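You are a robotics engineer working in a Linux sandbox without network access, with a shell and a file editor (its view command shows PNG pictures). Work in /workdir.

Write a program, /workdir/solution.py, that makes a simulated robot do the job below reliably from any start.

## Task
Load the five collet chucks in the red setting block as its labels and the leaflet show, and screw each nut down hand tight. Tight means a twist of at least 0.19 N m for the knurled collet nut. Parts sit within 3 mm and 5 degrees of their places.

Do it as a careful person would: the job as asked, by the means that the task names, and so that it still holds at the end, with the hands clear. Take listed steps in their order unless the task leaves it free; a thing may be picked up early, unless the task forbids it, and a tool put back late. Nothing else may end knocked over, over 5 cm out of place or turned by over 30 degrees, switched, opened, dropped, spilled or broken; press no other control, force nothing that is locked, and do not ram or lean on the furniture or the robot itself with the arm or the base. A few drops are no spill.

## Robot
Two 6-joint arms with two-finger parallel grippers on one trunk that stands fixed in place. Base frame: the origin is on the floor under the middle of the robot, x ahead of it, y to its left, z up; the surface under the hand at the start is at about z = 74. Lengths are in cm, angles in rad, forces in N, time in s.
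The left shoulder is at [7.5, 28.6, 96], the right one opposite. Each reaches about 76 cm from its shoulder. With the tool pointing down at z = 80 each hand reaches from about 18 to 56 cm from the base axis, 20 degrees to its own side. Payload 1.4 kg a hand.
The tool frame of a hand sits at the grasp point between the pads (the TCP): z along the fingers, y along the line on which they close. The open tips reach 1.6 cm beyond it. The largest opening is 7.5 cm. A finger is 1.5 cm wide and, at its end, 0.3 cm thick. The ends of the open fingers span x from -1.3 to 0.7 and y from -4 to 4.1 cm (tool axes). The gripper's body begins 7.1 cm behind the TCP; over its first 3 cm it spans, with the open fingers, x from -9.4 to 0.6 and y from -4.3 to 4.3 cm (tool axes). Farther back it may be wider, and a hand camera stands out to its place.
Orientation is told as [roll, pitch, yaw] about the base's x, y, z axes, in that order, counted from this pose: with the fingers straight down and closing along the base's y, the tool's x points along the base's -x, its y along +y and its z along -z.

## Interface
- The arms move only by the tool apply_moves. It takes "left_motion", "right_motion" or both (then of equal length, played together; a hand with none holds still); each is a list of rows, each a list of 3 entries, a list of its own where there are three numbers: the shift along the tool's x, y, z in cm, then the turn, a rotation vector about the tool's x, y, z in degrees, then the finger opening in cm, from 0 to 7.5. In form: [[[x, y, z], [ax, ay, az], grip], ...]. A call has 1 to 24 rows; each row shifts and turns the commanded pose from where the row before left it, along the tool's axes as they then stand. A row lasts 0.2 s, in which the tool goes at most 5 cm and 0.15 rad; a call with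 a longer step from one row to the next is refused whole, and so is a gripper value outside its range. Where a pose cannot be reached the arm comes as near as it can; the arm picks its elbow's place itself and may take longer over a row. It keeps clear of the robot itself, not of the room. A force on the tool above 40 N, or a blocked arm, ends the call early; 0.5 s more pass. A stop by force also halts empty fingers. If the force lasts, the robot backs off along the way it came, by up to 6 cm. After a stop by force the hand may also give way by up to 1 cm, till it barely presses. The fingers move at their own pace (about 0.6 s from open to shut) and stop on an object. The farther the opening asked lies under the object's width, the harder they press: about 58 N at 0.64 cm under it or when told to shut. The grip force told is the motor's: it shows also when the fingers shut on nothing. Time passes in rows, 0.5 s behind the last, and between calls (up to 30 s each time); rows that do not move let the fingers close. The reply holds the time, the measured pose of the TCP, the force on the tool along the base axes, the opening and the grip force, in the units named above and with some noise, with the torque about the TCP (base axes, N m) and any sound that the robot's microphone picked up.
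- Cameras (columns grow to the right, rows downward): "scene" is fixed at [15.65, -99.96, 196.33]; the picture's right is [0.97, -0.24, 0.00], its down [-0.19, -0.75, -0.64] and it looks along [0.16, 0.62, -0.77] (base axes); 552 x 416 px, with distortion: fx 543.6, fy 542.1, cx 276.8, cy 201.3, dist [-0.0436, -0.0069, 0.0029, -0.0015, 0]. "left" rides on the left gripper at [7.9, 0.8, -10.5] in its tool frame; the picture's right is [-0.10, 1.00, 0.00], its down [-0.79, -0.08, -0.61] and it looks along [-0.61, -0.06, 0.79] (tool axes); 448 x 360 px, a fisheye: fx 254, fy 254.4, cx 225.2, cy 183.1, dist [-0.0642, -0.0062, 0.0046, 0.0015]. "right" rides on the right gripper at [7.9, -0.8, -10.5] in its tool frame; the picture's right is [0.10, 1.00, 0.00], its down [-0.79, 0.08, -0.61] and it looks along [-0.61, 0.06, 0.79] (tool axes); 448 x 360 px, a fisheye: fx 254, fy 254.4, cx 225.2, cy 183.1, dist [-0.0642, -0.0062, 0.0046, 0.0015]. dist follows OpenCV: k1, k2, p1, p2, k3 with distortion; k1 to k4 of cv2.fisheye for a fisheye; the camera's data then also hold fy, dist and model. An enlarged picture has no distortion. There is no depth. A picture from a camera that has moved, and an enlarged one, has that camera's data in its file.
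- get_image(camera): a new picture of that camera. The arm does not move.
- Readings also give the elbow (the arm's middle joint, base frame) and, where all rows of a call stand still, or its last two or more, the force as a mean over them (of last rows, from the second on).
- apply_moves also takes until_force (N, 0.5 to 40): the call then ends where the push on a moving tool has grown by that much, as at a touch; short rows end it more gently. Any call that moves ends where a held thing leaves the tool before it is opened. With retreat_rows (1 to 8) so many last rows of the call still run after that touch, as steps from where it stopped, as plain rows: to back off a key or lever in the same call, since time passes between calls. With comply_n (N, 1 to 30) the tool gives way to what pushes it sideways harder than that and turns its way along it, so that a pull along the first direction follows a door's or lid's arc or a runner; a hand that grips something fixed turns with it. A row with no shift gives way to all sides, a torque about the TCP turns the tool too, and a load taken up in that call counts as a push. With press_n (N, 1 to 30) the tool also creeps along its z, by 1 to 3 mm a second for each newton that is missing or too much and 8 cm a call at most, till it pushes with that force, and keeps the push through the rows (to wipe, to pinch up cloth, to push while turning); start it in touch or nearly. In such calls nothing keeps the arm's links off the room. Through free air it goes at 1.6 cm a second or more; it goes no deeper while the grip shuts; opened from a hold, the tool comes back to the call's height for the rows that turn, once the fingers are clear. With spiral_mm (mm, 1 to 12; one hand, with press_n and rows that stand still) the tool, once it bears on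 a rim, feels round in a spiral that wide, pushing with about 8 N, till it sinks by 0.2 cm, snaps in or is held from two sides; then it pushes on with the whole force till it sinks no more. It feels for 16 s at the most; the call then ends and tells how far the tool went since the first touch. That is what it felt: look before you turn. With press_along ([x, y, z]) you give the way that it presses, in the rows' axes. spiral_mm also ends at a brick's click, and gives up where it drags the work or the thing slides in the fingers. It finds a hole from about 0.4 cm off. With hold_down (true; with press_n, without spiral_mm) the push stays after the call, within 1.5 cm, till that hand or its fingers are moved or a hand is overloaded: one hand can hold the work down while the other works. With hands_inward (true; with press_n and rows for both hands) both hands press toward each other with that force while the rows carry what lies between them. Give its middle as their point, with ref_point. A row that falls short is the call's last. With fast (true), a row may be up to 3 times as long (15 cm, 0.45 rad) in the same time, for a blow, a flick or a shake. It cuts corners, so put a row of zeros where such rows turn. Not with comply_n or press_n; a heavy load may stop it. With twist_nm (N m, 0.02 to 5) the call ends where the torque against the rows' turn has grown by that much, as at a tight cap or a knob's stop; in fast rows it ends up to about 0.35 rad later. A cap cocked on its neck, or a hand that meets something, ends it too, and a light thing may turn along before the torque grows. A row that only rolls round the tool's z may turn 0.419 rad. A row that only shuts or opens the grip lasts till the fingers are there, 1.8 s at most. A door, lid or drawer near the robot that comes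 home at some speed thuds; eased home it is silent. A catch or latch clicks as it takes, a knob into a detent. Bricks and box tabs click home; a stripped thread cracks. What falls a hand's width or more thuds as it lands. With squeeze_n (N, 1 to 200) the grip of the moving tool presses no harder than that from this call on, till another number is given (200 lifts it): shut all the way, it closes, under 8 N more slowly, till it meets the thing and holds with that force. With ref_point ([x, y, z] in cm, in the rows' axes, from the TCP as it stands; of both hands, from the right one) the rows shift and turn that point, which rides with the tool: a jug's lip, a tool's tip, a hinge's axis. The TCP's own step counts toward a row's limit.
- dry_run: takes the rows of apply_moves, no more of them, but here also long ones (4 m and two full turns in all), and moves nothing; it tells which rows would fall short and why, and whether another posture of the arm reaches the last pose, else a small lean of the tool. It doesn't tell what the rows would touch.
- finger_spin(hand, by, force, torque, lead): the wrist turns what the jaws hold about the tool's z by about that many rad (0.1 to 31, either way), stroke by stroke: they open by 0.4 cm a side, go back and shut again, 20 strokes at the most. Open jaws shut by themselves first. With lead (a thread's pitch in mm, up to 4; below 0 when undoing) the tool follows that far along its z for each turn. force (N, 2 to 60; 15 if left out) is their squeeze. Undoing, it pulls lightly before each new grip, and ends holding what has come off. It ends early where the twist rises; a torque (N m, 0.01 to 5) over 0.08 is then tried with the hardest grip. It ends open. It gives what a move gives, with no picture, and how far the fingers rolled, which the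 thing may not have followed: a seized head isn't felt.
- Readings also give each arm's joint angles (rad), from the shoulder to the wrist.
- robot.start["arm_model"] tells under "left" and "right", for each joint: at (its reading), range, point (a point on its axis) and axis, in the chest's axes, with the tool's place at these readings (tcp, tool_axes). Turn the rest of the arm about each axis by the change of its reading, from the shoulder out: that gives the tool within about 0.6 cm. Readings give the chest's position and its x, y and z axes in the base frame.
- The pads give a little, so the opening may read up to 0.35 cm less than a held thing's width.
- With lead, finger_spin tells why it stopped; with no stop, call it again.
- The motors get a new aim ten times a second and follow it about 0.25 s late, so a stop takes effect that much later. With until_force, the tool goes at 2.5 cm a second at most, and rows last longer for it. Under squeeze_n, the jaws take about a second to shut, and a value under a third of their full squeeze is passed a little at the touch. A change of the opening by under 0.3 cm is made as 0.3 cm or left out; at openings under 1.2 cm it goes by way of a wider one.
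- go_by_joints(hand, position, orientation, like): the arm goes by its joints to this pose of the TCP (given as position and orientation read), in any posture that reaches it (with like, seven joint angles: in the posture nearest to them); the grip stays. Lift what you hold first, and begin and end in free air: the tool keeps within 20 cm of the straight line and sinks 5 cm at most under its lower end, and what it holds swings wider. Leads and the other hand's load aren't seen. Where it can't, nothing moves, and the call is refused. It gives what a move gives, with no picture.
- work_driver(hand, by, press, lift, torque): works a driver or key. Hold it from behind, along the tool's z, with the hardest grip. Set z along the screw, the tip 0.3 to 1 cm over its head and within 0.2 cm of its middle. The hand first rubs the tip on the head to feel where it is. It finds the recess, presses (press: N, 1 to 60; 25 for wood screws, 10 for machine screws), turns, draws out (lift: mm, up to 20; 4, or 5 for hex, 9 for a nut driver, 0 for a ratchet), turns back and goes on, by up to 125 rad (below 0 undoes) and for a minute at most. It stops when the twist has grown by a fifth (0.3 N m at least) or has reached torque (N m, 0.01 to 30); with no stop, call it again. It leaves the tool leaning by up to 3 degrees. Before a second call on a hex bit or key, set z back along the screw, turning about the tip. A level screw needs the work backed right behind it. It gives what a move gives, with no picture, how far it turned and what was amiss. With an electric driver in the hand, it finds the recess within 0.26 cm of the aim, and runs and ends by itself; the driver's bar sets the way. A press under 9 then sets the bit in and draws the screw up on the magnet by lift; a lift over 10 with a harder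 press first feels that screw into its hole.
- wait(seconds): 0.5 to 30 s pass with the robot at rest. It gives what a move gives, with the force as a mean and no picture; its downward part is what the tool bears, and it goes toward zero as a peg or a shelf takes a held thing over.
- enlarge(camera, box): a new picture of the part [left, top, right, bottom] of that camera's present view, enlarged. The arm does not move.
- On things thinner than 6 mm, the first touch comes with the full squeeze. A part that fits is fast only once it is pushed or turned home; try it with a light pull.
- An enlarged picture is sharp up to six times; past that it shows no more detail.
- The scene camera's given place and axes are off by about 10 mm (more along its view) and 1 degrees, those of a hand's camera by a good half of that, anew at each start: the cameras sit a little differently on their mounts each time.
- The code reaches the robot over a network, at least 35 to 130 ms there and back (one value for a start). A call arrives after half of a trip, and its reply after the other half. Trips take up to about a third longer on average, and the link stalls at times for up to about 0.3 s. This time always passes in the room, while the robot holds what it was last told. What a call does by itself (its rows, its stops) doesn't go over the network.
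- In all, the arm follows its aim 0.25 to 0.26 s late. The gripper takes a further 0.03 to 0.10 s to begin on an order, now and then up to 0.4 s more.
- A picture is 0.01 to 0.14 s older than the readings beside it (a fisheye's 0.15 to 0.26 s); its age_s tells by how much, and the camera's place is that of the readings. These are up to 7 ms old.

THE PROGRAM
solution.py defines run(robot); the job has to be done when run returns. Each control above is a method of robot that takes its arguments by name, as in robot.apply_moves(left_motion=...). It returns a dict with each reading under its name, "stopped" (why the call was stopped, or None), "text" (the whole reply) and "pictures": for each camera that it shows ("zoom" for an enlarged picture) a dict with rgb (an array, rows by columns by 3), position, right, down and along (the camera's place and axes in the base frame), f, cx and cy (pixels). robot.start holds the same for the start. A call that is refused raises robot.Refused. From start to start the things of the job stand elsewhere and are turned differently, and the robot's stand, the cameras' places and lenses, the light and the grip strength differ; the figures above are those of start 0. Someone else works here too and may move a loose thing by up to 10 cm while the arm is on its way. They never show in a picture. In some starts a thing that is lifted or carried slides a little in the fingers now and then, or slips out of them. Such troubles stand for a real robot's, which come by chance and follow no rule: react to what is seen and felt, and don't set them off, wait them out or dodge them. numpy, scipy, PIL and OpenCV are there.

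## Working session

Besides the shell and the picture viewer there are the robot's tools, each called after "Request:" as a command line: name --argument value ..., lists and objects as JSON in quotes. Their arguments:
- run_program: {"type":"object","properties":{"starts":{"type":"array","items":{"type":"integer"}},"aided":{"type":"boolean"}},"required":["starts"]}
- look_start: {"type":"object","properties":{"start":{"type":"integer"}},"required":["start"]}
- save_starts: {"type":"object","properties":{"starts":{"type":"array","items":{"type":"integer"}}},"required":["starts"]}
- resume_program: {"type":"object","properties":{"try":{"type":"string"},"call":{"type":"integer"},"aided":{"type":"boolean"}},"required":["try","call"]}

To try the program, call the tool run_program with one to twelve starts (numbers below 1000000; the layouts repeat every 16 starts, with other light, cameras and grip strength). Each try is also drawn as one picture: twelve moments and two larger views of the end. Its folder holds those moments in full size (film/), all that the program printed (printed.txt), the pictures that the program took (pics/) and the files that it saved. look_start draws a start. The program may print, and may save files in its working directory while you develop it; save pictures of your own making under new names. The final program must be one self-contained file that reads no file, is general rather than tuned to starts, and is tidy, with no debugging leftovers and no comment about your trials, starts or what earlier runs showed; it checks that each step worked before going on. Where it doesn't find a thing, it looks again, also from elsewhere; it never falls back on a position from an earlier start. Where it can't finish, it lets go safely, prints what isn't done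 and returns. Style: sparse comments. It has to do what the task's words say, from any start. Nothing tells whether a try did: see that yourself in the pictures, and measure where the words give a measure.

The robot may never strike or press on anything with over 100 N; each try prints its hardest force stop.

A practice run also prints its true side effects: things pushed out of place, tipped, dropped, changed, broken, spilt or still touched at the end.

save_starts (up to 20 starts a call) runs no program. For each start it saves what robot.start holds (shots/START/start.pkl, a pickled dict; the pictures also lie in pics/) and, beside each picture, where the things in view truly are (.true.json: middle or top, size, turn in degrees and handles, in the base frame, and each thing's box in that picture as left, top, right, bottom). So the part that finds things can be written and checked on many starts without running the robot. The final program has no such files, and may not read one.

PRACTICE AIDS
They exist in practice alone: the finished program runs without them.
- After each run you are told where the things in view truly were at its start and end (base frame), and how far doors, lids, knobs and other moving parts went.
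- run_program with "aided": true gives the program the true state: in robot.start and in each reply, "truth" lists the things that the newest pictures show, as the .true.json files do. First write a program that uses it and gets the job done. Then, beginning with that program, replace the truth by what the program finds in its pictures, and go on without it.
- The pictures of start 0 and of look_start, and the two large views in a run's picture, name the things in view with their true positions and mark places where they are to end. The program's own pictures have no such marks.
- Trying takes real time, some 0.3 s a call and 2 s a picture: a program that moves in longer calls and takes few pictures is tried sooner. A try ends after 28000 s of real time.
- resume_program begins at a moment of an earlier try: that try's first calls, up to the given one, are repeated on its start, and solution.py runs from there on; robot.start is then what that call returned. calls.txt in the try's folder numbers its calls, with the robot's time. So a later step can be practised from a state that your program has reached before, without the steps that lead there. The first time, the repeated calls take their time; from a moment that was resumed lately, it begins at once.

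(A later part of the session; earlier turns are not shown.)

View /tmp/a.png

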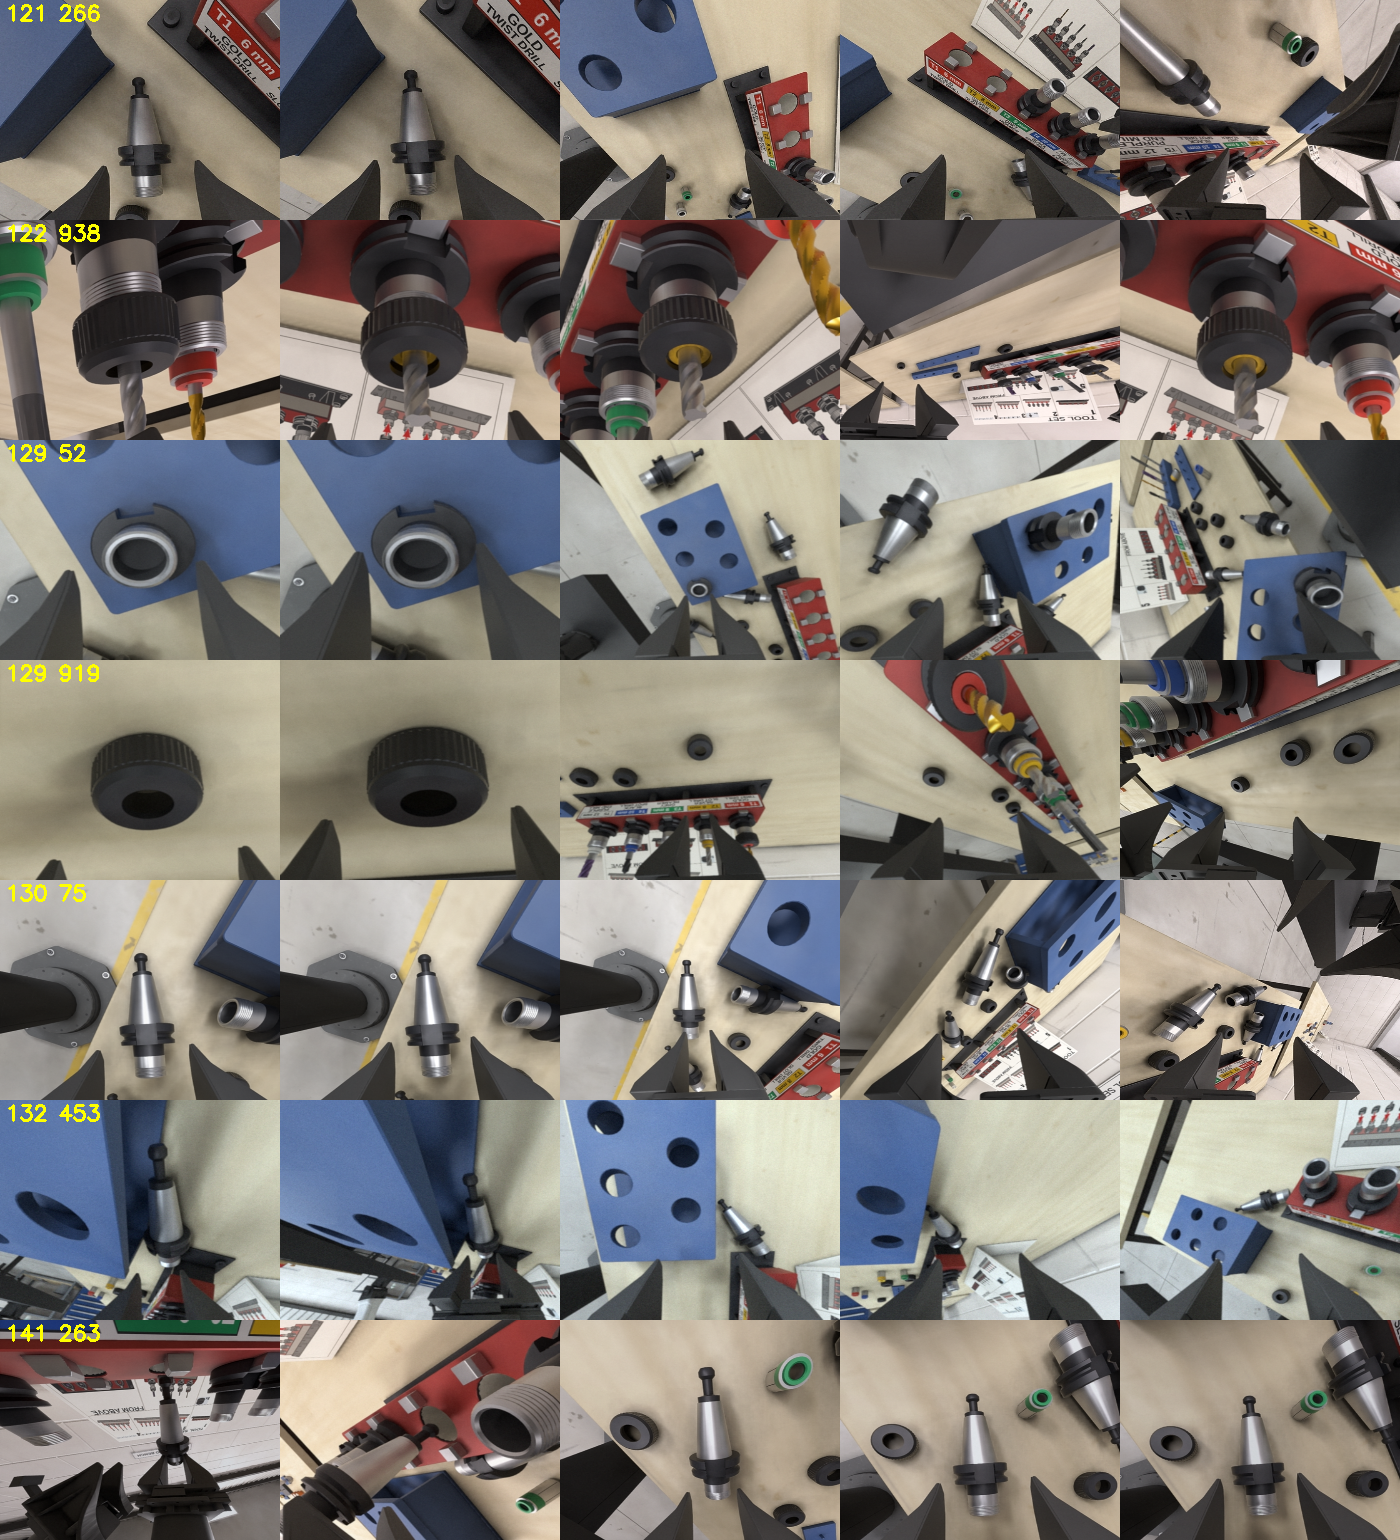

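```bash
cd /workdir && cmp solution.py keep/final_ctx14a.py && echo same_as_keep; for f in runs/027_*/solution.py; do cmp solution.py "$f" && echo "same as $f"; done; python3 -m py_compile solution.py && echo compiles; wc -l solution.py; grep -nE "open\(|pickle|np\.load|imread|imwrite|truth" solution.py | head; ls runs | tail -5
```

```text
same_as_keep
same as runs/027_start119/solution.py
same as runs/027_start121/solution.py
same as runs/027_start122/solution.py
same as runs/027_start123/solution.py
same as runs/027_start128/solution.py
same as runs/027_start129/solution.py
same as runs/027_start130/solution.py
same as runs/027_start131/solution.py
same as runs/027_start132/solution.py
same as runs/027_start136/solution.py
same as runs/027_start141/solution.py
same as runs/027_start142/solution.py
compiles
2563 solution.py
027_start136
027_start141
027_start142
028_start121
029_start121
```

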